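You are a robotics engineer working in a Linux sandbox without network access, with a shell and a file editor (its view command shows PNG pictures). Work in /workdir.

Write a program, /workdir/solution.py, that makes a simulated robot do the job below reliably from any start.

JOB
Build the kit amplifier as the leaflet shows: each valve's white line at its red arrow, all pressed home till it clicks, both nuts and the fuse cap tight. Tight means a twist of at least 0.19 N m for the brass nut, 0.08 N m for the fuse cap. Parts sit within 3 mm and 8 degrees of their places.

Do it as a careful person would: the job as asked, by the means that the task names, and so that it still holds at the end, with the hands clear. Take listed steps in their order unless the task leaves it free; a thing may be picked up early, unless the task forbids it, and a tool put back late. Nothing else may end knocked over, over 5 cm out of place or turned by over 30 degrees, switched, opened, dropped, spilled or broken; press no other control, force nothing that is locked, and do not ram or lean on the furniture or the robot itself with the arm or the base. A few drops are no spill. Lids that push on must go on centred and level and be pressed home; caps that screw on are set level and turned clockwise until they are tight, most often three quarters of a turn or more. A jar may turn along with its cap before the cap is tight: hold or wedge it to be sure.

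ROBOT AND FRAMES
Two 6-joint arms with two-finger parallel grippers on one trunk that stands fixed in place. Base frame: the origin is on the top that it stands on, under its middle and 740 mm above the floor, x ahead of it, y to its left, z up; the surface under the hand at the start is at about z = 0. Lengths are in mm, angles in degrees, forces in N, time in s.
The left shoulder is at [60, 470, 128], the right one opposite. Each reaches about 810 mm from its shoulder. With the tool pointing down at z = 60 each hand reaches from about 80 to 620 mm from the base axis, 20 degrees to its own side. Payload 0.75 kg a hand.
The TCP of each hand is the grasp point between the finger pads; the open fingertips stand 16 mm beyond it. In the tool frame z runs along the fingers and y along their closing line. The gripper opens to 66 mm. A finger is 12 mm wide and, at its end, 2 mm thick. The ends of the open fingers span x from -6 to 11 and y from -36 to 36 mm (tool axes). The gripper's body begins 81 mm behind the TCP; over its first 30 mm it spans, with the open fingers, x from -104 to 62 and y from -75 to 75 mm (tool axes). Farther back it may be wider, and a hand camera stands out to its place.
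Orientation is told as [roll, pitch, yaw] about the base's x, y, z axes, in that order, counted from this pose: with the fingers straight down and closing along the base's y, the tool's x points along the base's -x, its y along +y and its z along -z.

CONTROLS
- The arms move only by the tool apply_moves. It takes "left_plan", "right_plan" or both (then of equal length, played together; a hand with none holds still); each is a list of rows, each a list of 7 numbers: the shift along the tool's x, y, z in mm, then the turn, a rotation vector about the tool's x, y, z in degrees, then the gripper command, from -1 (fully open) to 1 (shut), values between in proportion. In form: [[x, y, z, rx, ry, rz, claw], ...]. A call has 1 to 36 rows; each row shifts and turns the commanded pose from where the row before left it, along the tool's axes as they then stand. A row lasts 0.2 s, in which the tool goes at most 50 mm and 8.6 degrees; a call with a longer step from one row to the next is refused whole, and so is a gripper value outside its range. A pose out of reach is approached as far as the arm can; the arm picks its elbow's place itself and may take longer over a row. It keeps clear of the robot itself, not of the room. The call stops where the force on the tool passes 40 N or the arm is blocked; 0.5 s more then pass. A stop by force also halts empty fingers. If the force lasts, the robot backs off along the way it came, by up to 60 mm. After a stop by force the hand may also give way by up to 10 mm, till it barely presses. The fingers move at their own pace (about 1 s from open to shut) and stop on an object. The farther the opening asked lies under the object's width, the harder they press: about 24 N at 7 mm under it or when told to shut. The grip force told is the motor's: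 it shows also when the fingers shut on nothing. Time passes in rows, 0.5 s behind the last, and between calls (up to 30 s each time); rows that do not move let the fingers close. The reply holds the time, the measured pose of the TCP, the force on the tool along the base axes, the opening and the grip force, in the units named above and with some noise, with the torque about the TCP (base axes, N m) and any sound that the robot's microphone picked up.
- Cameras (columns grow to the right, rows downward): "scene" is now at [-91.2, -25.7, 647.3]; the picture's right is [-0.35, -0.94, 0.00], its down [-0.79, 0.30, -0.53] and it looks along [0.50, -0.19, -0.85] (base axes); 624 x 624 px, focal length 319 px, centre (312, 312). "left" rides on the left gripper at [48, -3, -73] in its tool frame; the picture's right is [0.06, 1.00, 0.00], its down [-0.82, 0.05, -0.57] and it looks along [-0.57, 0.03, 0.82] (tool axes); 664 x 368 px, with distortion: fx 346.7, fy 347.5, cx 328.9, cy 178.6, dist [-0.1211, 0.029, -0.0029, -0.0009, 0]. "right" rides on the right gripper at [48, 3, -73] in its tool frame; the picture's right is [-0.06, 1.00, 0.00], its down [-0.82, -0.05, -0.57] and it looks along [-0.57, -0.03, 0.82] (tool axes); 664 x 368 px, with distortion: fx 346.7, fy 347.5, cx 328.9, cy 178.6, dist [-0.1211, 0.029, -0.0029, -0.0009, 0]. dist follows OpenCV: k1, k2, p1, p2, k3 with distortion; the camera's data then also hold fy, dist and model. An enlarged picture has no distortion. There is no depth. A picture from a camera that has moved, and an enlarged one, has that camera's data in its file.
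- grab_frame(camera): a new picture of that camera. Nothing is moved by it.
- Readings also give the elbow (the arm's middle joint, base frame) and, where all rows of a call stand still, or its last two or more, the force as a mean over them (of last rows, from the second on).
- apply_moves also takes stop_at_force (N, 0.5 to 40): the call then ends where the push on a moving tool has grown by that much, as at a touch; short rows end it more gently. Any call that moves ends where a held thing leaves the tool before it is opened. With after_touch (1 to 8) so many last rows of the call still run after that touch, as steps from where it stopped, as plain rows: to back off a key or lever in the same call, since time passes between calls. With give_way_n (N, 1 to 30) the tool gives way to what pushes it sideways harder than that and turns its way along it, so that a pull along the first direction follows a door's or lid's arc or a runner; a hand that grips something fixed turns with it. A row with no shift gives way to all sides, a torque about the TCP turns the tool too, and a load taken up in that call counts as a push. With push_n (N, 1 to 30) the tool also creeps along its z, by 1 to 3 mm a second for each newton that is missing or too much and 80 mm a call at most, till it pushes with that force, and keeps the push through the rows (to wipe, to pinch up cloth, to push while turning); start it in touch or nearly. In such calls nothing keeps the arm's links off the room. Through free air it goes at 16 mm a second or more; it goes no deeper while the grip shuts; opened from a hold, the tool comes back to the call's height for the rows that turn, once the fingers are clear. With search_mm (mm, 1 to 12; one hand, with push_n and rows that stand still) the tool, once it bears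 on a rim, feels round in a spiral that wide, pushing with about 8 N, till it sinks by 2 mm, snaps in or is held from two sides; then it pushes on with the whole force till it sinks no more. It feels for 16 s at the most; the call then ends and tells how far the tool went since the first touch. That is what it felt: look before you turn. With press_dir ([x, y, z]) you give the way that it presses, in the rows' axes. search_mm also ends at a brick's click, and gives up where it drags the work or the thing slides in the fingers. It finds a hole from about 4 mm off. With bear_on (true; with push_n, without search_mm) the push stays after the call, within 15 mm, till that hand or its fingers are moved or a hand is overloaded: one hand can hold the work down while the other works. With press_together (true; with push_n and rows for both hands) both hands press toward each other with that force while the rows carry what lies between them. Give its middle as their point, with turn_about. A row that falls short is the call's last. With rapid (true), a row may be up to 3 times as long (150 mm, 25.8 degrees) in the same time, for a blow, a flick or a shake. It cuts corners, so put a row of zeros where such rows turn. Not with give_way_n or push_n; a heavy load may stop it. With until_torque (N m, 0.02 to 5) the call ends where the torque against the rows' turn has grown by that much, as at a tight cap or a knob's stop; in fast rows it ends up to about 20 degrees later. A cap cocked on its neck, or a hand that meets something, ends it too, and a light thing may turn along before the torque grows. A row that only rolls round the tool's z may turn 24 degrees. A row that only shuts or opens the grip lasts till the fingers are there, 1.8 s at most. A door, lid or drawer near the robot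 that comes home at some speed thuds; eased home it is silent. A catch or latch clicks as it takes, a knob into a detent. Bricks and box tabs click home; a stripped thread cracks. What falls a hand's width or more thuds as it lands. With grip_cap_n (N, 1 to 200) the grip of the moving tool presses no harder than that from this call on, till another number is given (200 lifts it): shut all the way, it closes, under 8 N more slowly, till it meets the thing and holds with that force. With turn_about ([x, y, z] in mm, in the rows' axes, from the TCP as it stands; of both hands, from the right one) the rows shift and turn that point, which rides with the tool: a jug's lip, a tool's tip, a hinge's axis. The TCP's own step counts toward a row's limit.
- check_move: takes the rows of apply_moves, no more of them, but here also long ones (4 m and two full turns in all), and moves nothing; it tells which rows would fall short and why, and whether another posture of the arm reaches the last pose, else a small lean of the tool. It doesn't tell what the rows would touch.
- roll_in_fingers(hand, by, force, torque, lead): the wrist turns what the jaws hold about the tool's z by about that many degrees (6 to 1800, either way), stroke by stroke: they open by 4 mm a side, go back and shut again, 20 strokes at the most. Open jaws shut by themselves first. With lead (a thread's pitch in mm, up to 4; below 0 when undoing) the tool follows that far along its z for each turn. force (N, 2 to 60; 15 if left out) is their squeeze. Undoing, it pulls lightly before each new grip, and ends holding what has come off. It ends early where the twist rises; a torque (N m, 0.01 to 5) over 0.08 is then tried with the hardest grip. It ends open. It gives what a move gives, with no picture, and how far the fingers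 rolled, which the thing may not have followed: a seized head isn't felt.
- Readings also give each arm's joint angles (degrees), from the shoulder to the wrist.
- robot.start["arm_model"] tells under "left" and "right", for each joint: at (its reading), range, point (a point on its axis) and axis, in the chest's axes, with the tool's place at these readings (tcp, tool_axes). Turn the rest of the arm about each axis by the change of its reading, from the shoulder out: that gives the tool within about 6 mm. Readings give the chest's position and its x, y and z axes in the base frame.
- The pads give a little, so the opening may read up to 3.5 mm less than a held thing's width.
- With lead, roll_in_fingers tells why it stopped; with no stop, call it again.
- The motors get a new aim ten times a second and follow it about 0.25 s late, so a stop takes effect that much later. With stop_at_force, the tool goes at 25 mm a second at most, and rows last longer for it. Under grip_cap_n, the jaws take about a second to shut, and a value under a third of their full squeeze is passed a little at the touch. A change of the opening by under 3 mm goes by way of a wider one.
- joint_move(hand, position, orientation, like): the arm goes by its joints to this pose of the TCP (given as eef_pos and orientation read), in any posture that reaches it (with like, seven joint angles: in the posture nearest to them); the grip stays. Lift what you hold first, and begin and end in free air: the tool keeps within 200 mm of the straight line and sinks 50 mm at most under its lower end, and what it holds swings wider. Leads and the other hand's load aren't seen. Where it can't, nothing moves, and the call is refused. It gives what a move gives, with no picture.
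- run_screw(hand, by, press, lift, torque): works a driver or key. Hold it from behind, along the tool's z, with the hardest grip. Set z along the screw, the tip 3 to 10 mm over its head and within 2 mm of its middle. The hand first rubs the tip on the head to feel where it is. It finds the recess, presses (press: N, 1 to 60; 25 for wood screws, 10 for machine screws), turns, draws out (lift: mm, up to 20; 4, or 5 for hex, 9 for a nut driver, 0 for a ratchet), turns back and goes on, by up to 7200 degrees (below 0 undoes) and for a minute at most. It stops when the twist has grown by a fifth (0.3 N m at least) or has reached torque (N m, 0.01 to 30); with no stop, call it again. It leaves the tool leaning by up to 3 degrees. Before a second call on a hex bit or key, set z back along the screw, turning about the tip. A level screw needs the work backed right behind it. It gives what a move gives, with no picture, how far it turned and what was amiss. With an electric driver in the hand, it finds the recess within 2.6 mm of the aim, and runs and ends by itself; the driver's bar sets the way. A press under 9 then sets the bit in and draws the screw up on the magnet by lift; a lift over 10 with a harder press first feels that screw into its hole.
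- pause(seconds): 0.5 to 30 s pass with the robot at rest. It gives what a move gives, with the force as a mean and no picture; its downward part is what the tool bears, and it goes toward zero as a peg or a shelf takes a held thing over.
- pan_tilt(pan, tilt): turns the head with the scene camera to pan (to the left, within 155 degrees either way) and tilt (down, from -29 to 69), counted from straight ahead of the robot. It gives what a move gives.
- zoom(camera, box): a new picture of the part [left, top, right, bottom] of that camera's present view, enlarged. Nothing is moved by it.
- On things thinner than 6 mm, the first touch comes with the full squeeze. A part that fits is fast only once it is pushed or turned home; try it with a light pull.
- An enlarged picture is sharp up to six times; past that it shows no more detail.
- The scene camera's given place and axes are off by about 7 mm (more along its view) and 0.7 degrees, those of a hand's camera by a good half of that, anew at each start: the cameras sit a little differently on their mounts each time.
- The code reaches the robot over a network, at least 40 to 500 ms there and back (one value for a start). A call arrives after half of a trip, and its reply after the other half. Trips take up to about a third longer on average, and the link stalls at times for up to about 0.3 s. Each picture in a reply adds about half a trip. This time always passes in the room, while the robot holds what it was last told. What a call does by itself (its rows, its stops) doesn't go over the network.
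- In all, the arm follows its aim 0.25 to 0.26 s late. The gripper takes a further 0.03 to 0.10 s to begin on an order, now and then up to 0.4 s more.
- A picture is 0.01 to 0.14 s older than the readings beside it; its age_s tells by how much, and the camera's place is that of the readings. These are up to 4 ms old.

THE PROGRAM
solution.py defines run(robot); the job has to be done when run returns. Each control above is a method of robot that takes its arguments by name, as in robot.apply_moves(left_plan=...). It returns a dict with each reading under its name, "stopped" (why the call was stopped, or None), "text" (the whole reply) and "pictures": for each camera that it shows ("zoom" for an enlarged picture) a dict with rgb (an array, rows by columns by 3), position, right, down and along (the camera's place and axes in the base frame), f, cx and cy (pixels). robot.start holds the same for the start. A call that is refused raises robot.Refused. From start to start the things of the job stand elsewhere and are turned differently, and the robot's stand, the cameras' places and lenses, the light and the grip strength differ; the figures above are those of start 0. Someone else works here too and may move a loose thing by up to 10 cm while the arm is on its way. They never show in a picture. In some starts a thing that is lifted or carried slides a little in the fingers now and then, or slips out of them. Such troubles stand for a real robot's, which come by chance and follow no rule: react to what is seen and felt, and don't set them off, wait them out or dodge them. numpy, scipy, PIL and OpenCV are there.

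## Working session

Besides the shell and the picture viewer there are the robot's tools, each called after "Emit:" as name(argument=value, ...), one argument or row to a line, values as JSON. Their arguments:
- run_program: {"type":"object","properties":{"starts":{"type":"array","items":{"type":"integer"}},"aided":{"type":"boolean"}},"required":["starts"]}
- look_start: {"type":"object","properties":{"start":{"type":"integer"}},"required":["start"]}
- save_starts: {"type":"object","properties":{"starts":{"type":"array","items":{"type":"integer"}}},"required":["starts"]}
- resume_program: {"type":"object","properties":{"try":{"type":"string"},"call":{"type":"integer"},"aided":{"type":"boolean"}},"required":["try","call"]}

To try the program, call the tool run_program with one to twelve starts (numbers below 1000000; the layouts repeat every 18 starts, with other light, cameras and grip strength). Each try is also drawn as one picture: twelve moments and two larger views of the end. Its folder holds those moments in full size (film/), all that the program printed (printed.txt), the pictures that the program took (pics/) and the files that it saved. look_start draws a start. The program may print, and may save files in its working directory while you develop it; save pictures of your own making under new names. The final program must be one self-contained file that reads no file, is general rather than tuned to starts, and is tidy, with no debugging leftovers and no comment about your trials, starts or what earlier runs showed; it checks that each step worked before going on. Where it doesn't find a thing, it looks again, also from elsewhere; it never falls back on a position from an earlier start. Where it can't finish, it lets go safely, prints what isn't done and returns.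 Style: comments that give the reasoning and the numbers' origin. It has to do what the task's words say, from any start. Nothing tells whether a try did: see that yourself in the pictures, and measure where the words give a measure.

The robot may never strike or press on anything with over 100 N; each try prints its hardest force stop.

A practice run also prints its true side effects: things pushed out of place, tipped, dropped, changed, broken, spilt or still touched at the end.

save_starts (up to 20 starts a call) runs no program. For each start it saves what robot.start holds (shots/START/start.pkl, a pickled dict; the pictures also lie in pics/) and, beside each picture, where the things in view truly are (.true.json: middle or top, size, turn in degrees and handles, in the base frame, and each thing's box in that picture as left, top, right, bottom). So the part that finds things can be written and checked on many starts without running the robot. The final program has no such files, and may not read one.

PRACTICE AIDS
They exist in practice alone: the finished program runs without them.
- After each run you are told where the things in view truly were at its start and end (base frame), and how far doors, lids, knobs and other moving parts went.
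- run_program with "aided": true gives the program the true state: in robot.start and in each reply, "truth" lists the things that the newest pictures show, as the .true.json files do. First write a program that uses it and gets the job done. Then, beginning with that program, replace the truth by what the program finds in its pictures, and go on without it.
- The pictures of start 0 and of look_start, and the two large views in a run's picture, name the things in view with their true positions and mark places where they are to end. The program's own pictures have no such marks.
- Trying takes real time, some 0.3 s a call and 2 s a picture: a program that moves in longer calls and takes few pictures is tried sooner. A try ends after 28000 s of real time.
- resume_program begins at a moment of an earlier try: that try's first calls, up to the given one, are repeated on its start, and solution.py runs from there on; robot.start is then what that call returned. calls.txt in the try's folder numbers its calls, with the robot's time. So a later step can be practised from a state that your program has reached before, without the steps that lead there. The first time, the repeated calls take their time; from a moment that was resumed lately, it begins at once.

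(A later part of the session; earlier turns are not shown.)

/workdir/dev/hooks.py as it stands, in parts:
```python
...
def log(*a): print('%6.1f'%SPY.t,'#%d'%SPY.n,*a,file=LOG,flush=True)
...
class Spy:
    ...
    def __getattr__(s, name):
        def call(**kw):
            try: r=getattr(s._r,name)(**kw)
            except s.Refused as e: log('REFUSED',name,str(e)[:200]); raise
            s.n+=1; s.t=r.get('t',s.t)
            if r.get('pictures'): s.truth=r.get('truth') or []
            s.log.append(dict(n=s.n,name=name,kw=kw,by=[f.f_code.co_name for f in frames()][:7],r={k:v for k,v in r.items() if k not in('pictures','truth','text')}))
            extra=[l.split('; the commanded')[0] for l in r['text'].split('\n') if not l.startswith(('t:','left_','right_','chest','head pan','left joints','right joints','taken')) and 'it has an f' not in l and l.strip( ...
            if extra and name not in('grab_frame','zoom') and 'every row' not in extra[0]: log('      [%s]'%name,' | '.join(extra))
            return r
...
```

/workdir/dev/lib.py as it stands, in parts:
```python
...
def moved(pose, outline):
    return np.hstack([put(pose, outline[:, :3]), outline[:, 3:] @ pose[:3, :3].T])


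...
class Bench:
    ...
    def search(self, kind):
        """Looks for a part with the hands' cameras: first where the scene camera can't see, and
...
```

```bash
cd /workdir && cut -c1-220 runs/020_start45/log.txt | sed -n 14,110p
```

```text
  50.0 #39    missing [] racks 3 leaflets 2 fallen [] min score 0.47
  50.0 #39 PICK transformer right at [ 160.7 -100.9   22. ] lean 0 tilt 0 open 66.0 score 0.89
  88.5 #41    look locate 0.72 moved(tool) [ 5.1  7.2 -0.1] turn 0.0 w 65.9 true-mine [-1.4  8.3 -0.1] yaw -2 tilt 0 z [0.0, 44.0]
  88.5 #41 PICK transformer right at [ 163.  -109.3   22. ] lean 0 tilt 0 open 66.0 score 0.89
  92.0 #43    look locate 0.69 moved(tool) [-0.4 -0.1 -0. ] turn 0.0 w 65.9 true-mine [-1.   8.1 -0.1] yaw -2 tilt 0 z [0.0, 44.0]
 102.7 #51 MOUNT transformer [113.  58.]
 104.8 #52       [apply_moves] stopped in row 8 (right hand): the held thing left the tool
 104.8 #52 TROUBLE stopped in row 8 (right hand): the held thing left the tool; the commanded pose is now the measured one ['follow', 'travel', 'mount', 'deliver', 'advance']
 104.8 #52 RECOVER
 108.4 #55 SURVEY
 113.8 #58    chassis scene sup 0.89 hits 567 [ 0.  -0.3  0.2  0.   0.   0. ]  () 
 113.8 #66    missing [] racks 3 leaflets 2 fallen [] min score 0.47
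 113.8 #66 PICK transformer right at [163.8 -94.9  22. ] lean 0 tilt 0 open 66.0 score 0.89
 132.3 #68    look locate 0.71 moved(tool) [ 4.8  7.  -0.1] turn 0.0 w 65.8 true-mine [-1.6  8.  -0. ] yaw -5 tilt 0 z [0.0, 44.0]
 132.3 #68 PICK transformer right at [ 165.9 -103.1   22.1] lean 0 tilt 0 open 66.0 score 0.89
 135.7 #70    look locate 0.69 moved(tool) [-0.3  0.4 -0. ] turn 0.0 w 65.8 true-mine [-1.2  8.2 -0. ] yaw -5 tilt 0 z [0.0, 44.0]
 147.6 #80       [apply_moves] stops so far: 1, the hardest at 40 N | stopped in row 3 (right hand): the force on the tool passed its limit at 40 N (the readings are from after the stop)
 147.6 #80 TROUBLE stopped in row 3 (right hand): the force on the tool passed its limit at 40 N (the readings are from after the stop); the commanded pose is now the measured one ['follow', 'settle', 'pick', 'deliver', 
 147.6 #80 RECOVER
 147.6 #80 SURVEY
 148.4 #81       [joint_move] stops so far: 1, the hardest at 40 N
 154.9 #82       [apply_moves] stops so far: 1, the hardest at 40 N
 154.9 #84    chassis scene sup 0.87 hits 556 [-0.   0.2 -0.   0.   0.   0. ]  () 
 154.9 #92    missing [] racks 3 leaflets 2 fallen [] min score 0.47
 154.9 #92 PICK transformer right at [163.5 -95.2  22. ] lean 0 tilt 0 open 66.0 score 0.89
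 173.5 #93       [apply_moves] stops so far: 1, the hardest at 40 N
 173.5 #94    look locate 0.71 moved(tool) [5.4 8.  0.5] turn 0.0 w 65.8 true-mine [-1.4  9.4 -0. ] yaw -5 tilt 0 z [0.0, 44.0]
 173.5 #94 PICK transformer right at [ 165.9 -104.6   22. ] lean 0 tilt 0 open 66.0 score 0.89
 176.9 #95       [apply_moves] stops so far: 1, the hardest at 40 N
 176.9 #96    look locate 0.74 moved(tool) [ 0.3 -1.2 -0. ] turn 0.0 w 65.8 true-mine [-2.1  8.4 -0. ] yaw -5 tilt 0 z [0.0, 44.0]
 178.5 #98       [apply_moves] stops so far: 1, the hardest at 40 N
 179.7 #99       [apply_moves] stops so far: 1, the hardest at 40 N
 181.9 #100       [apply_moves] stops so far: 1, the hardest at 40 N
 183.6 #101       [apply_moves] stops so far: 1, the hardest at 40 N
 185.6 #102       [apply_moves] stops so far: 1, the hardest at 40 N
 185.6 #102 MOUNT transformer [113.  58.]
 189.2 #103       [apply_moves] stops so far: 1, the hardest at 40 N
 189.2 #104    look check_hold 0.79 moved(tool) [-2.6  5.5 -1.1] turn 0.1 w 52.6 true-mine [ 0.8  1.1 -1. ] yaw -13 tilt 1 z [115.0, 160.0]
 189.2 #105    chassis right sup 0.78 hits 190 [ 0.2 -0.9  0.2  0.   0.   0.2]  (False,) False
 191.2 #106       [apply_moves] stops so far: 1, the hardest at 40 N
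 191.2 #106      hover(1) [ 0.1  0.2 60.8 -0.   0.2  0.1] F [3.8, 5.2, -3.6] [-0.12, -0.01, -0.02] w 52.6 
 193.6 #107       [apply_moves] stops so far: 1, the hardest at 40 N
 193.6 #107      lower 51 [ 0.  -2.  50.5 -0.1  0.1 -0.2] F [-3.1, -3.1, -6.7] [0.11, -0.1, 0.03] w 52.6 
 198.2 #108       [apply_moves] stops so far: 1, the hardest at 40 N
 198.2 #108      lower -2 [ 0.8 -2.6  1.1 -0.  -0.1 -0.2] F [-2.8, -3.1, -4.8] [0.02, 0.0, 0.02] w 52.6 
 200.0 #109       [apply_moves] stops so far: 1, the hardest at 40 N
 200.0 #109      press 6  [ 0.9 -2.5  0.9 -0.  -0.1 -0.3] F [-4.69, -4.56, 4.06] [-0.33, 0.55, 0.05] w 52.6 unsynced
 200.0 #109    inserted True [] tool lean 0
 201.0 #110       [apply_moves] stops so far: 1, the hardest at 40 N
 201.8 #111       [joint_move] stops so far: 1, the hardest at 40 N
 203.8 #112       [apply_moves] stops so far: 1, the hardest at 40 N
 203.8 #113    chassis right sup 0.81 hits 386 [ 1.3 -1.4 -0.1 -0.1  0.   0. ]  () 
 203.8 #114    look confirm 0.74 moved(tool) [ 0.5 -0.3 -1.1] turn 0.3 w 66.0 true-mine [-0.5  1.3 -1.1] yaw 37 tilt 0 z [50.0, 94.0]
 203.8 #114    mounted true-mine [0. 1. 0.] yaw 37 tilt 0 z [50.0, 94.0] likeness 0.74
 203.8 #114 PICK transformer left at [ 32.7 200.5  22. ] lean 0 tilt 0 open 66.0 score 0.90
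 210.5 #115       [apply_moves] stops so far: 1, the hardest at 40 N
 214.8 #116       [apply_moves] stops so far: 1, the hardest at 40 N
 214.8 #117    look locate 0.84 moved(tool) [ 0.4  0.2 -0. ] turn 0.0 w 65.9 true-mine [-0.2 -0.5 -0. ] yaw -53 tilt 0 z [0.0, 44.0]
 216.5 #119       [apply_moves] stops so far: 1, the hardest at 40 N
 217.7 #120       [apply_moves] stops so far: 1, the hardest at 40 N
 219.7 #121       [apply_moves] stops so far: 1, the hardest at 40 N
 221.4 #122       [apply_moves] stops so far: 1, the hardest at 40 N
 223.4 #123       [apply_moves] stops so far: 1, the hardest at 40 N
 223.4 #123 MOUNT transformer [-113.   58.]
 228.9 #124       [apply_moves] stops so far: 1, the hardest at 40 N
 228.9 #125    look check_hold 0.81 moved(tool) [-0.6  0.  -0.2] turn 0.4 w 51.7 true-mine [-1.4 -1.1 -0.9] yaw -49 tilt 1 z [114.0, 160.0]
 228.9 #126    chassis left sup 0.74 hits 233 [-0.7  0.8 -0.6 -0.   0.   0. ]  (False,) False
 230.7 #127       [apply_moves] stops so far: 1, the hardest at 40 N
 231.9 #128       [apply_moves] stops so far: 1, the hardest at 40 N
 233.2 #129       [apply_moves] stops so far: 1, the hardest at 40 N
 234.5 #130       [apply_moves] stops so far: 1, the hardest at 40 N
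 234.5 #130      hover(4) [-0.2  0.1 59.8  0.1  0.5 -0.2] F [2.9, -4.9, -4.1] [0.0, -0.06, 0.01] w 51.7 
 236.7 #131       [apply_moves] stops so far: 1, the hardest at 40 N
 236.7 #131      lower 51 [-0.  -0.1 50.2 -0.   0.4  0. ] F [5.4, -8.6, -2.0] [0.15, 0.01, 0.03] w 51.7 
 241.3 #132       [apply_moves] stops so far: 1, the hardest at 40 N
 241.3 #132      lower -2 [-1.   0.4  1.1 -0.1  0.2  0.1] F [2.1, -1.3, 1.6] [0.29, 0.2, -0.07] w 52.2 
 243.1 #133       [apply_moves] stops so far: 1, the hardest at 40 N
 243.1 #133      press 6  [-1.   0.4  1.1 -0.1  0.1  0.1] F [2.63, -3.36, 4.1] [0.31, 0.3, -0.03] w 52.2 unsynced
 243.1 #133    inserted True [] tool lean 1
 244.1 #134       [apply_moves] stops so far: 1, the hardest at 40 N
 244.9 #135       [joint_move] stops so far: 1, the hardest at 40 N
 246.7 #136       [apply_moves] stops so far: 1, the hardest at 40 N
 246.7 #137    chassis left sup 0.80 hits 379 [-0.6  0.8 -0.4 -0.   0.   0. ]  () 
 246.7 #138    look confirm 0.81 moved(tool) [ 0.5  0.8 -1.1] turn 0.2 w 65.5 true-mine [-0.9 -0.2 -1.2] yaw -67 tilt 0 z [50.0, 94.0]
 246.7 #138    mounted true-mine [0. 0. 0.] yaw -67 tilt 0 z [50.0, 94.0] likeness 0.74
 246.7 #138 PICK brass nut left at [368.7 159.    6.5] lean 0 tilt 12 open 43.0 score 0.47
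 253.0 #139       [apply_moves] stops so far: 1, the hardest at 40 N
 253.0 #140    look locate 0.73 moved(tool) [-0.9  0.6  0.2] turn 0.0 w 42.8 true-mine [0.9 0.  0.4] yaw 65 tilt 0 z [0.0, 13.0]
 254.8 #142       [apply_moves] stops so far: 1, the hardest at 40 N
 256.0 #143       [apply_moves] stops so far: 1, the hardest at 40 N
 257.2 #144       [apply_moves] stops so far: 1, the hardest at 40 N
 259.2 #145       [apply_moves] stops so far: 1, the hardest at 40 N
 260.4 #146       [apply_moves] stops so far: 1, the hardest at 40 N
 261.6 #147       [apply_moves] stops so far: 1, the hardest at 40 N
 262.8 #148       [apply_moves] stops so far: 1, the hardest at 40 N
 264.8 #149       [apply_moves] stops so far: 1, the hardest at 40 N
 264.8 #149 MOUNT brass nut [-113.   58.]
```

```bash
cd /workdir && sed -i "s/if extra and name not in('grab_frame','zoom') and/extra=[l for l in extra if not l.startswith('stops so far')]\n            if extra and name not in('grab_frame','zoom') and/" dev/hooks.py; cut -c1-220 runs/020_start45/log.txt | sed -n 1,13p;  cut -c1-220 runs/020_start45/log.txt | grep -v "stops so far" | awk 'NR>70 && NR<100'; python3 dev/pv.py 020_start45 41 43 104 105
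```

```text
   7.2 #7    chassis scene sup 0.87 hits 555 [-1.2 -5.  10.8  0.2  0.1 -0. ]  () 
  12.4 #9    chassis left sup 0.88 hits 518 [-2.7 13.1 -4.   2.7  1.7  0. ]  () 
  15.8 #11    chassis left sup 0.86 hits 333 [-1.4 -1.2 -0.2  0.1  0.1  0. ]  () 
  19.1 #13    chassis left sup 0.91 hits 442 [ 1.5  1.4  0.1 -0.   0.1  0. ]  () 
  22.4 #15    chassis left sup 0.85 hits 326 [ 0.3 -0.2 -0.2  0.  -0.   0. ]  () 
  25.7 #17    chassis left sup 0.89 hits 486 [ 0.1 -0.   0.9  0.  -0.   0. ]  () 
  33.4 #20    chassis right sup 0.46 hits 245 [-11.6  13.5   1.3   2.2   1.2  -2.6]  () 
  36.5 #22    chassis right sup 0.88 hits 436 [-3.8 -4.5 -3.   0.3 -0.2  0.1]  () 
  39.8 #24    chassis right sup 0.90 hits 408 [-3.1  4.5 -4.1 -0.1 -0.8 -0.1]  () 
  43.1 #26    chassis right sup 0.22 hits 102 [-0.4 -0.2  0.  -0.1 -0.1  0.1] UNSOUND () 
  46.4 #28    chassis right sup 0.31 hits 161 [-0.7  0.1  0.6  0.1 -0.   0. ] UNSOUND () 
  50.0 #29 SURVEY
  50.0 #31    chassis scene sup 0.85 hits 542 [ 0.7  1.8 -0.1 -0.  -0.  -0.9]  () 
 281.8 #160      press 6  [ 0.4  0.4  0.5 -0.   0.2  0. ] F [-0.07, 0.7, 7.89] [0.23, 0.2, -0.04] w 25.1 unsynced
 281.8 #160    inserted True [] tool lean 12
 285.4 #164    chassis left sup 0.69 hits 282 [-0.5 -0.5 -0.4 -0.   0.1 -0. ]  () 
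 285.4 #165    look confirm 0.71 moved(tool) [ 0.3 -0.3 -0.1] turn 0.7 w 42.8 true-mine [ 0.3 -0.3  0.7] yaw -115 tilt 0 z [100.0, 113.0]
 285.4 #165    mounted true-mine [ 0.  -0.   0.7] yaw -115 tilt 0 z [100.0, 113.0] likeness 0.69
 285.4 #165 TIGHTEN brass nut left span 230 open 43.0 tilt 12
 295.7 #172    chassis left sup 0.75 hits 10 [ 0.1  0.  -0.  -0.   0.  -0. ] UNSOUND (False,) False
 295.7 #172    chassis left sup 0.75 hits 10 [ 0.1  0.  -0.  -0.   0.  -0. ] UNSOUND (True,) False
 295.7 #172 TROUBLE the chassis is not where it was seen ['sight_chassis', 'tighten', 'make_fast', 'advance', 'build']
 295.7 #172 RECOVER
 295.7 #172 SURVEY
 300.6 #175    chassis scene sup 0.88 hits 515 [-0.3  0.2  0.1  0.  -0.  -0. ]  () 
 300.6 #183    missing [] racks 3 leaflets 2 fallen [] min score 0.66
 300.6 #183 TIGHTEN brass nut left span 230 open 43.0 tilt 12
 316.6 #190    chassis left sup 0.75 hits 9 [ 0.5 -0.  -0.1 -0.  -0.  -0. ] UNSOUND (False,) False
 316.6 #190    chassis left sup 0.82 hits 11 [ 0.4 -0.  -0.2 -0.  -0.  -0. ] UNSOUND (True,) False
 316.6 #190 TROUBLE the chassis is not where it was seen ['sight_chassis', 'tighten', 'make_fast', 'advance', 'build']
 316.6 #190 RECOVER
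 316.6 #190 SURVEY
 321.5 #193    chassis scene sup 0.87 hits 506 [ 0.1  0.2 -0.   0.   0.   0. ]  () 
 321.5 #201    missing [] racks 3 leaflets 2 fallen [] min score 0.66
 321.5 #201 TIGHTEN brass nut left span 230 open 43.0 tilt 12
 337.8 #208    chassis left sup 0.74 hits 9 [ 0.3 -0.3 -0.1 -0.   0.   0. ] UNSOUND (False,) False
 337.8 #208    chassis left sup 0.75 hits 10 [-1.5 -0.3 -0.1 -0.   0.  -0. ] UNSOUND (True,) False
 337.8 #208 TROUBLE the chassis is not where it was seen ['sight_chassis', 'tighten', 'make_fast', 'advance', 'build']
 337.8 #208 RECOVER
 337.8 #208 SURVEY
 342.7 #211    chassis scene sup 0.86 hits 498 [ 0.   0.2 -0.2 -0.  -0.  -0. ]  () 
 342.7 #219    missing [] racks 3 leaflets 2 fallen [] min score 0.66
```

View /workdir/tmp/v.png

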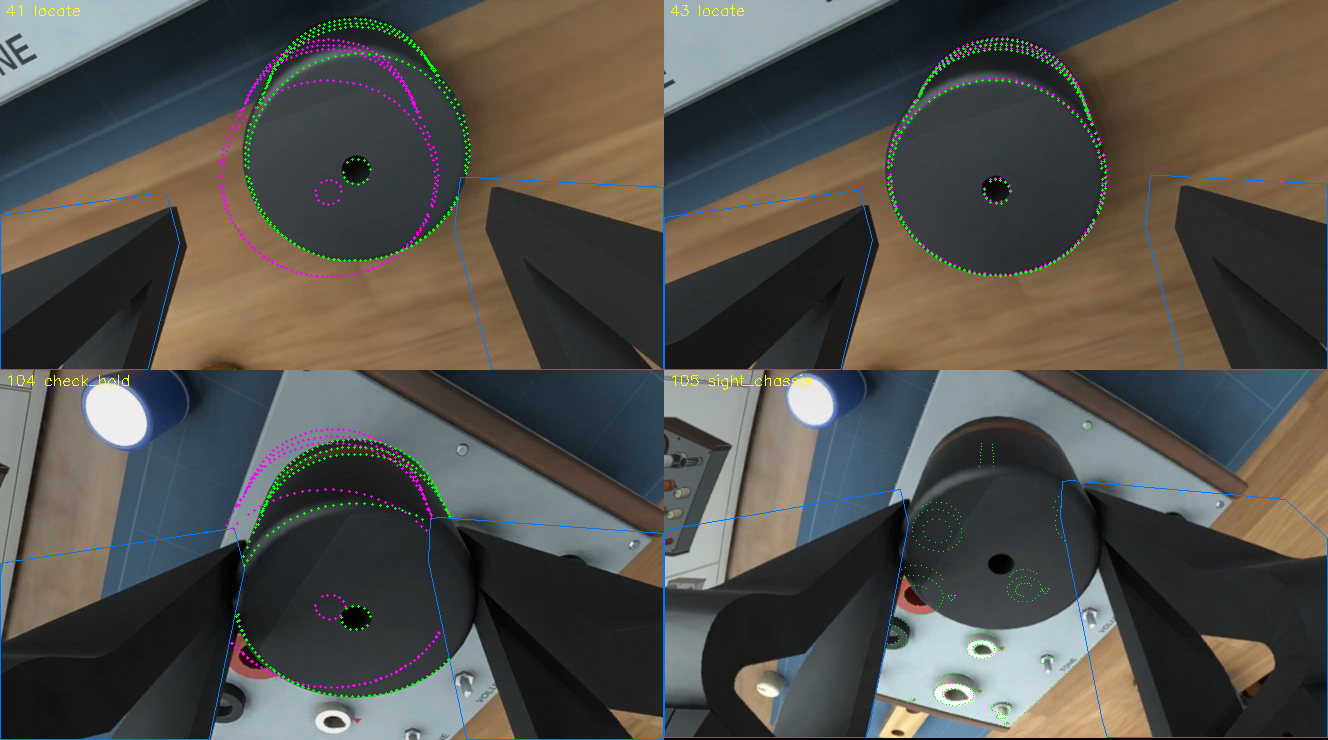

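```bash
cd /workdir && cat > dev/lg.py <<'E'
"""lg.py RUN [from [to]] [-v]: condensed log"""
import sys,re
a=[x for x in sys.argv[1:] if x!='-v']; v='-v' in sys.argv
lo=int(a[1]) if len(a)>1 else 0; hi=int(a[2]) if len(a)>2 else 10**9
for l in open('/workdir/runs/%s/log.txt'%a[0]):
    m=re.match(r'\s*([\d.]+) #(\d+) (.*)',l)
    if not m: print(l.rstrip()[:200]); continue
    if not lo<=int(m[2])<=hi or re.search(r'\] stops so far[^|]*$',l): continue
    t=re.sub(r' +',' ',m[3]).replace('[ ','[').replace('-0. ','0 ').replace('0. ','0 ').replace(' (False,) False','').replace(' () ','').replace('true-mine','t-m').replace('moved(tool)','mv').replace('[apply_moves] ','')
    if not v:
        if re.match(r' ?(hover|lower|contrast|line True|permits True)',t) or t.startswith(' press') and 'search' not in t and not t.startswith(' pressed'): continue
        c=re.match(r' chassis \w+ sup ([\d.]+)',t)
        if c and float(c[1])>0.6 and 'UNSOUND' not in t: continue
        if t.startswith(' mounted') : continue
        t=re.sub(r' F \[.*?\] \[.*?\]','',t)
    print('%d #%s %s'%(float(m[1]),m[2],t[:190]))
E
python3 dev/lg.py 020_start47 0 700
```

```text
54 #29 SURVEY
54 #39  missing [] racks 3 leaflets 2 fallen ['small valve'] min score 0.48
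54 #39 PICK transformer left at [395.6 128.1 22. ] lean 0 tilt 0 open 66.0 score 0.83
92 #41  look locate 0.74 mv [3.1 1.3 0 ] turn 0.0 w 65.8 t-m [4.2 -0.6 0 ] yaw -128 tilt 0 z [0.0, 44.0]
101 #47 MOUNT transformer [113. 58.]
106 #49  look check_hold 0.82 mv [-0.4 -0.3 0.1] turn 0.4 w 54.1 t-m [0.4 -0.3 -1.1] yaw -128 tilt 1 z [112.0, 157.0]
120 #56  inserted True [] tool lean 1
124 #61  look confirm 0.72 mv [0 -0.3 -0.4] turn 0.1 w 66.0 t-m [1.3 0.3 -0.4] yaw 62 tilt 0 z [50.0, 94.0]
124 #61 PICK transformer right at [412.5 36.2 22. ] lean 0 tilt 12 open 66.0 score 0.83
137 #64  look locate -0.11 mv [-8.4 5.2 1.8] turn 0.0 w 65.9 t-m [-10.3 -83.7 0.1] yaw -65 tilt 0 z [0.0, 44.0]
137 #65 TROUBLE the transformer is not where it was seen ['locate', 'pick', 'deliver', 'advance', 'build']
137 #65 RECOVER
137 #65 SURVEY
148 #76  missing [] racks 3 leaflets 2 fallen ['small valve'] min score 0.48
148 #76 PICK transformer right at [401.7 -37. 22. ] lean 0 tilt 0 open 66.0 score 0.82
164 #78  look locate 0.71 mv [0.9 -2.3 0 ] turn 0.0 w 65.9 t-m [1.2 1.9 0.1] yaw -65 tilt 0 z [0.0, 44.0]
176 #86 MOUNT transformer [-113. 58.]
181 #88  look check_hold 0.74 mv [-0.3 -0.1 0.6] turn 0.4 w 55.7 t-m [0.8 0.5 -2.1] yaw -65 tilt 1 z [112.0, 157.0]
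194 #94  inserted True [] tool lean 0
198 #99  look confirm 0.73 mv [0.4 0.1 -1.2] turn 0.1 w 65.9 t-m [0 1. -1.1] yaw -95 tilt 0 z [50.0, 94.0]
198 #99 PICK brass nut left at [119.5 86.4 6.5] lean 0 tilt 0 open 43.0 score 0.80
209 #102  look locate 0.57 mv [0.5 -0.4 0 ] turn 0.0 w 43.0 t-m [2.1 1.1 0.6] yaw 149 tilt 0 z [0.0, 13.0]
219 #109 MOUNT brass nut [113. 58.]
223 #111  look check_hold 0.62 mv [0.3 0.2 -0.3] turn 1.1 w 23.5 t-m [0.2 0.7 0.6] yaw 149 tilt 0 z [120.0, 133.0]
234 #118  inserted True [] tool lean 0
238 #123  look confirm 0.68 mv [0 0.1 -0.3] turn 0.3 w 43.0 t-m [0.9 0.2 0.4] yaw 29 tilt 0 z [100.0, 113.0]
238 #123 TIGHTEN brass nut left span 280 open 43.0 tilt 0
266 #142  stroke from 0 gone 277 aim 0.34 w 24.8->24.7 g 26.9 drift [-1.1 -0.5 -0.9] 6 12 9 10 9 9 12 9 12 11 13 10
287 #155  stroke from 277 gone 270 aim 0.34 w 24.1->23.2 g 26.9 drift [0.8 0.8 -0.8] 8 8 10 6 8 6
308 #168  stroke from 547 gone 270 aim 0.34 w 22.9->22.9 g 26.9 drift [0.7 0.3 -0.8] 7 10 12 10 12 7
329 #181  stroke from 817 gone 270 aim 0.34 w 22.9->22.9 g 26.6 drift [-0.2 -0.1 -0.8] 9 7 10 9 9 13
354 #197  stroke from 1087 gone 270 aim 0.34 w 23.1->23.1 g 26.9 drift [0.2 0 -0.7] 13 11 6 10 12 7
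375 #210  stroke from 1357 gone 270 aim 0.34 w 23.2->23.2 g 26.9 drift [-0.1 -0.5 -0.3] 8 10 11 9 4 7
394 #222  stroke from 1627 gone 270 aim 0.34 w 23.1->23.1 g 27.1 drift [-0.2 0.1 -0.8] 9 9 10 10 12 9
433 #257  stroke from 1897 gone 270 aim 0.34 w 23.2->23.1 g 27.2 drift [-0.6 -0.2 -0.6] 13 10 11 13 10 10 12 6 12 9 11 11 14 9 11 12 9 9 8 13 6 11 12 12 6 8 10 13 11
453 #271  stroke from 2167 gone 45 aim 0.34 w 23.0->23.1 g 26.6 drift [-0.4 0.2 -0.1] 9 8 18 14 29 40
456 #273 PICK brass nut right at [71.8 80.1 6.5] lean 0 tilt 0 open 43.0 score 0.77
469 #276  look locate 0.64 mv [-0.8 0.5 0 ] turn 0.0 w 42.8 t-m [0.6 0.8 0.7] yaw 91 tilt 0 z [0.0, 13.0]
478 #282 MOUNT brass nut [-113. 58.]
483 #284  look check_hold 0.68 mv [-1.5 0 0 ] turn 0.1 w 22.9 t-m [0.7 0.9 -1.6] yaw 98 tilt 1 z [114.0, 128.0]
495 #292  inserted True [] tool lean 0
499 #297  look confirm 0.67 mv [0.4 0.4 -0.2] turn 0.8 w 43.2 t-m [0.3 0.8 0.5] yaw 59 tilt 0 z [100.0, 113.0]
499 #297 TIGHTEN brass nut right span 280 open 43.0 tilt 0
526 #316  stroke from 0 gone 277 aim 0.33 w 23.1->23.2 g 26.9 drift [-1.1 0.7 -0.9] 7 8 10 9 6 14 11 13 11 9 4 9
549 #330  stroke from 277 gone 270 aim 0.33 w 23.1->23.1 g 27.0 drift [-1.1 0.8 -0.8] 12 17 16 8 6 7
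569 #343  stroke from 547 gone 270 aim 0.33 w 23.2->23.2 g 26.6 drift [0.4 -0.6 -0.9] 12 11 7 9 10 9
590 #356  stroke from 817 gone 270 aim 0.33 w 22.9->22.9 g 26.9 drift [-0.6 0.6 -1. ] 14 11 12 11 9 5
611 #369  stroke from 1087 gone 270 aim 0.33 w 22.9->22.9 g 27.0 drift [0.6 -0.5 -0.8] 4 6 5 9 11 10
634 #383  stroke from 1357 gone 270 aim 0.33 w 23.2->23.2 g 27.1 drift [-1.3 1.7 -0.7] 11 17 8 12 13 5
655 #396  stroke from 1627 gone 270 aim 0.33 w 23.2->23.2 g 26.7 drift [-0.8 0.6 -0.8] 9 10 14 13 12 9
695 #432  stroke from 1897 gone 270 aim 0.33 w 23.1->23.1 g 27.1 drift [-0.2 0.1 -0.8] 15 10 14 8 9 12 14 11 11 12 9 11 10 14 8 9 13 10 14 9 10 12 11 12 11 9 16 21 28
710 #441  stroke from 2167 gone 15 aim 0.33 w 23.5->23.6 g 27.3 drift [0.8 -0.3 -0.1] 28 38
713 #443 PICK capacitor left at [336.3 306.8 29. ] lean 0 tilt 12 open 46.0 score 0.90
726 #446  look locate 0.77 mv [3.6 -1.8 -0.7] turn 0.0 w 46.0 t-m [5.6 -1.6 0.2] yaw 43 tilt 0 z [0.0, 58.0]
736 #453 MOUNT capacitor [53. 62.]
742 #455  look check_hold 0.71 mv [0 0.2 0.1] turn 0.5 w 26.7 t-m [0.5 -0.2 -0.5] yaw 43 tilt 1 z [64.0, 123.0]
763 #462  the left tool went since the first touch: [-1.6, 3.4, -8.1] | heard: snap | stopped in row 2 (left hand): it sank and bears again, or is held from two sides
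763 #462  press 8 {'search_mm': 5} [-0.7 -0.3 -0.4 -1. -1.2 0.2] w 26.3 unsynced
763 #462  inserted True ['snap'] tool lean 13
768 #467  look confirm 0.79 mv [0 0 -0.] turn 0.4 w 45.6 t-m [0.2 0.8 0.5] yaw -73 tilt 1 z [51.0, 109.0]
768 #467 PICK capacitor left at [115.3 232.7 29. ] lean 0 tilt 12 open 46.0 score 0.92
775 #469  look locate 0.84 mv [0.2 -1.3 0 ] turn 0.0 w 45.6 t-m [2.4 0.6 0.3] yaw 74 tilt 0 z [0.0, 58.0]
784 #475 SET DOWN [375. -5. 0.]
790 #477  look check_hold 0.75 mv [-0.7 0.3 0.3] turn 0.7 w 26.5 t-m [1.7 -0.9 2.1] yaw 74 tilt 0 z [20.0, 78.0]
798 #481 PICK capacitor right at [375.8 -5.2 29. ] lean 0 tilt 12 open 46.0 score 0.92
810 #484  look locate 0.69 mv [-1.1 1.8 -0.2] turn 0.0 w 46.2 t-m [0.2 0.7 0.2] yaw 74 tilt 0 z [0.0, 58.0]
821 #492 MOUNT capacitor [-53. 62.]
828 #494  look check_hold 0.62 mv [-0.4 -0.1 0.1] turn 0.2 w 26.4 t-m [0.4 0.5 -1.5] yaw 75 tilt 1 z [67.0, 125.0]
854 #501  the right tool went since the first touch: [-5.5, -3.2, -5.8]
854 #501  press 8 {'search_mm': 5} [3. 4.7 3.6 -0.3 0.5 -1.1] w 26.4 unsynced
872 #503  the right tool went since the first touch: [6.0, 1.9, -4.4] | heard: snap | stopped in row 2 (right hand): it sank and bears again, or is held from two sides
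872 #503  press 8 {'search_mm': 5} [0.3 -1. -1. -1.2 -0.9 0.9] w 26.5 unsynced
872 #503  inserted True ['snap'] tool lean 11
876 #508  look confirm 0.65 mv [0.1 0 0 ] turn 0.8 w 45.6 t-m [0.6 0.6 0.5] yaw 140 tilt 2 z [51.0, 110.0]
876 #508 PICK rectifier valve right at [398.7 -402.4 57. ] lean 0 tilt 0 open 55.0 score 0.62
881 #510  look locate 0.65 mv [3.9 -1.3 0 ] turn 0.0 w 54.4 t-m [1.4 0.9 0.1] yaw -75 tilt 0 z [6.0, 108.0]
895 #518  look find_line 0.72 mv [-1.2 -0.4 -0.2] turn 0.1 w 35.3 t-m [-0.3 0.7 0.7] yaw -74 tilt 0 z [191.0, 293.0]
900 #520  look find_line 0.64 mv [0.6 -1.2 0 ] turn 0.2 w 35.3 t-m [-0.3 -0.2 0.9] yaw -75 tilt 1 z [190.0, 293.0]
908 #522  look find_line 0.62 mv [0.3 0.4 -0.3] turn 0.1 w 35.3 t-m [0.2 0.6 0.1] yaw -75 tilt 0 z [191.0, 293.0]
910 #524  look find_line 0.63 mv [0.3 0.5 0 ] turn 0.7 w 35.3 t-m [0.3 -0.1 0.2] yaw -74 tilt 0 z [191.0, 294.0]
910 #524 MOUNT rectifier valve [0 56.]
918 #526  look check_hold 0.66 mv [0.2 -0.9 0 ] turn 0.1 w 35.3 t-m [-0.3 -0.7 0.8] yaw 0 tilt 1 z [72.0, 175.0]
928 #532  heard: snap
928 #532  inserted True ['snap'] tool lean 0
931 #536  look confirm 0.64 mv [0.1 -0.3 0 ] turn 0.4 w 54.6 t-m [-0.3 -0.1 0.5] yaw -0 tilt 0 z [51.0, 153.0]
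931 #536 PICK small valve right at [256.2 -329.6 28.5] lean 0 tilt 0 open 39.0 score 0.65
942 #538  look locate 0.68 mv [2.6 -1. 0 ] turn 0.0 w 39.3 t-m [0.5 0.9 0.7] yaw 68 tilt 0 z [0.0, 57.0]
954 #546  look find_line 0.62 mv [-0.6 -0.2 -0.5] turn 0.3 w 19.8 t-m [0.2 1.3 0.4] yaw 67 tilt 1 z [189.0, 247.0]
958 #548  look find_line 0.63 mv [-0.4 0 -0.2] turn 0.1 w 19.8 t-m [0.2 0.6 0.5] yaw 67 tilt 1 z [191.0, 249.0]
966 #550  look find_line 0.52 mv [-0.4 -1.5 0.1] turn 0.2 w 19.8 t-m [-0.1 0.5 0.5] yaw 67 tilt 2 z [192.0, 250.0]
969 #552  look find_line 0.54 mv [0.2 -0.5 0.3] turn 0.4 w 19.8 t-m [0.1 0.4 0.6] yaw 68 tilt 2 z [192.0, 250.0]
969 #552 MOUNT small valve [35. -8.]
975 #554  look check_hold 0.63 mv [-0.1 0 -0.1] turn 0.4 w 19.8 t-m [0.2 1. 1.1] yaw 3 tilt 1 z [71.0, 129.0]
995 #560  the right tool went since the first touch: [-3.1, -2.8, -7.3] | heard: snap | stopped in row 2 (right hand): it sank and bears again, or is held from two sides
995 #560  press 8 {'search_mm': 5} [0.2 0.3 -0.5 -1.3 -0.7 -0.5] w 19.8 unsynced
995 #560  inserted True ['snap'] tool lean 1
999 #565  look confirm 0.68 mv [0.3 0.2 -0.1] turn 0.4 w 38.6 t-m [0.9 0.6 0.9] yaw 2 tilt 0 z [51.0, 108.0]
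999 #565 PICK small valve right at [352. -442.7 10.7] lean 92 tilt 90 open 27.0 score 0.63
1006 #567  look locate 0.53 mv [-0.2 3.4 0.5] turn 1.0 w 26.8 t-m [0.4 -0.4 -0.7] yaw 88 tilt 90 z [-4.0, 25.0]
1015 #574  look check_hold 0.50 mv [0 -0.1 -0.1] turn 0.4 w 19.9 t-m [0.9 -0.1 -0.4] yaw 95 tilt 90 z [21.0, 50.0]
1015 #574 SET DOWN [549.7 -499.2 10.4]
1024 #576  look check_hold 0.59 mv [0.3 0.1 0.2] turn 1.1 w 19.9 t-m [0.2 0.9 0.5] yaw -170 tilt 88 z [8.0, 39.0]
1034 #582 PICK small valve right at [526.6 -485.6 10.4] lean 90 tilt 60 open 39.0 score 0.63
1043 #584  look locate 0.54 mv [-0.4 -0.6 0.5] turn 0.2 w 39.0 t-m [-0.9 0 1.3] yaw 180 tilt 90 z [-4.0, 25.0]
1051 #590  look check_hold 0.50 mv [0.1 -0.8 -0.1] turn 0.3 w 19.6 t-m [-0.6 0.6 0.1] yaw 179 tilt 90 z [23.0, 51.0]
1051 #590 SET DOWN [45. -185. 0.]
1065 #593  look check_hold 0.46 mv [-0.4 0.1 0.1] turn 0.3 w 19.6 t-m [0.8 1.2 0.9] yaw -40 tilt 2 z [17.0, 75.0]
1074 #599 PICK small valve right at [45.2 -183.4 28.5] lean 0 tilt 0 open 39.0 score 0.63
1082 #601  look locate 0.68 mv [0.6 1.4 0 ] turn 0.0 w 38.5 t-m [0.8 0.2 0.8] yaw -40 tilt 0 z [0.0, 57.0]
1095 #610  look find_line 0.54 mv [-0.4 0 -0.2] turn 0.3 w 19.5 t-m [0.1 0 0.4] yaw -39 tilt 1 z [190.0, 247.0]
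1098 #612  look find_line 0.59 mv [-0.6 0.3 0.1] turn 0.1 w 19.5 t-m [-0.1 0.5 0.6] yaw -40 tilt 1 z [190.0, 248.0]
1098 #612 MOUNT small valve [-35. -8.]
1108 #615  look check_hold 0.61 mv [-0.6 -0.1 -0.1] turn 0.4 w 19.5 t-m [0.7 0.3 1.5] yaw 2 tilt 1 z [68.0, 125.0]
1122 #620  the right tool went since the first touch: [-5.5, 3.1, -6.4] | stopped in row 2 (right hand): it sank and bears again, or is held from two sides
1122 #620  press 8 {'search_mm': 5} [5.6 4.5 0.4 -0.1 0.1 -0.3] w 19.5 unsynced
1138 #622  the right tool went since the first touch: [-8.1, 7.9, -2.4]
1138 #622  press 8 {'search_mm': 5} [13.5 12.1 -2.2 -1.5 -0.9 -2.1] w 19.6 unsynced
1140 #623  inserted False [] tool lean 2
1143 #626  look check_hold 0.25 mv [-3. 1.4 -0.1] turn 0.3 w 19.5 t-m [5. -3.7 4.9] yaw -8 tilt 44 z [65.0, 127.0]
1164 #634  the right tool went since the first touch: [7.4, -8.0, -7.1] | stopped in row 2 (right hand): it sank and bears again, or is held from two sides
1164 #634  press 8 {'search_mm': 5} [-3.3 -10.3 -10.6 -0.6 -1.2 -0.4] w 19.5 unsynced
1166 #635  inserted False [] tool lean 2
1169 #638  look check_hold 0.20 mv [-3.9 1.5 -0.1] turn 0.1 w 19.6 t-m [5.9 -3.7 5.3] yaw -18 tilt 56 z [70.0, 126.0]
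1199 #647  the right tool went since the first touch: [2.4, -14.3, -1.4]
1199 #647  press 8 {'search_mm': 5} [-9.7 -12.1 -14.5 -1.3 -2.2 0.2] w 19.5 unsynced
1201 #648  inserted False [] tool lean 3
1204 #651  look check_hold 0.28 mv [-6.5 0.4 -0.1] turn 0.1 w 19.5 t-m [7.6 -5.4 6. ] yaw -20 tilt 59 z [69.0, 123.0]
1234 #660  the right tool went since the first touch: [5.4, -10.2, -3.3]
1234 #660  press 8 {'search_mm': 5} [-6.5 -14.4 -16. -0.9 -2.4 0.2] w 19.5 unsynced
1236 #661  inserted False [] tool lean 3
1239 #663 TROUBLE the small valve does not go home ['mount', 'deliver', 'advance', 'build', 'run']
1239 #663 RECOVER
1241 #664 SET DOWN [45. -245. 0.]
1248 #666  look check_hold 0.34 mv [-6.8 1.2 -0.1] turn 0.2 w 19.5 t-m [-8.7 -3.1 5.4] yaw -28 tilt 69 z [23.0, 72.0]
1255 #670 SURVEY
1260 #681  missing [] racks 3 leaflets 2 fallen ['small valve'] min score 0.48
1260 #681 PICK small valve right at [42.6 -245.1 10.7] lean 93 tilt 90 open 39.0 score 0.53
1291 #683  look locate 0.62 mv [-0.8 -0.9 0.5] turn 0.3 w 38.5 t-m [0.7 0.7 1. ] yaw 89 tilt 90 z [-4.0, 25.0]
1301 #691  look check_hold 0.50 mv [0.2 -0.2 0 ] turn 0.3 w 19.6 t-m [0.4 0.3 -0.2] yaw 106 tilt 90 z [21.0, 51.0]
1301 #691 SET DOWN [39.7 -169.2 10.4]
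1314 #694  look check_hold 0.52 mv [-0.6 0.7 0.1] turn 1.3 w 19.6 t-m [0.4 0.4 0.5] yaw -75 tilt 88 z [10.0, 41.0]
1321 #698 PICK small valve right at [14.1 -153.7 10.4] lean 90 tilt 45 open 39.0 score 0.53
1327 #700  look locate 0.61 mv [-0.1 0.8 -0.6] turn 0.3 w 38.9 t-m [0.5 0.2 0.4] yaw 90 tilt 90 z [-4.0, 25.0]
```

```bash
cd /workdir && wc -l src/*
```

```text
   136 src/10_geometry.py
   232 src/20_edges.py
    87 src/30_chassis.py
   137 src/35_parts.py
    58 src/37_furniture.py
   298 src/38_finding.py
   371 src/40_arm.py
    76 src/50_room.py
   312 src/60_bench.py
   275 src/70_plan.py
   344 src/75_handling.py
   163 src/80_job.py
  2489 total
```

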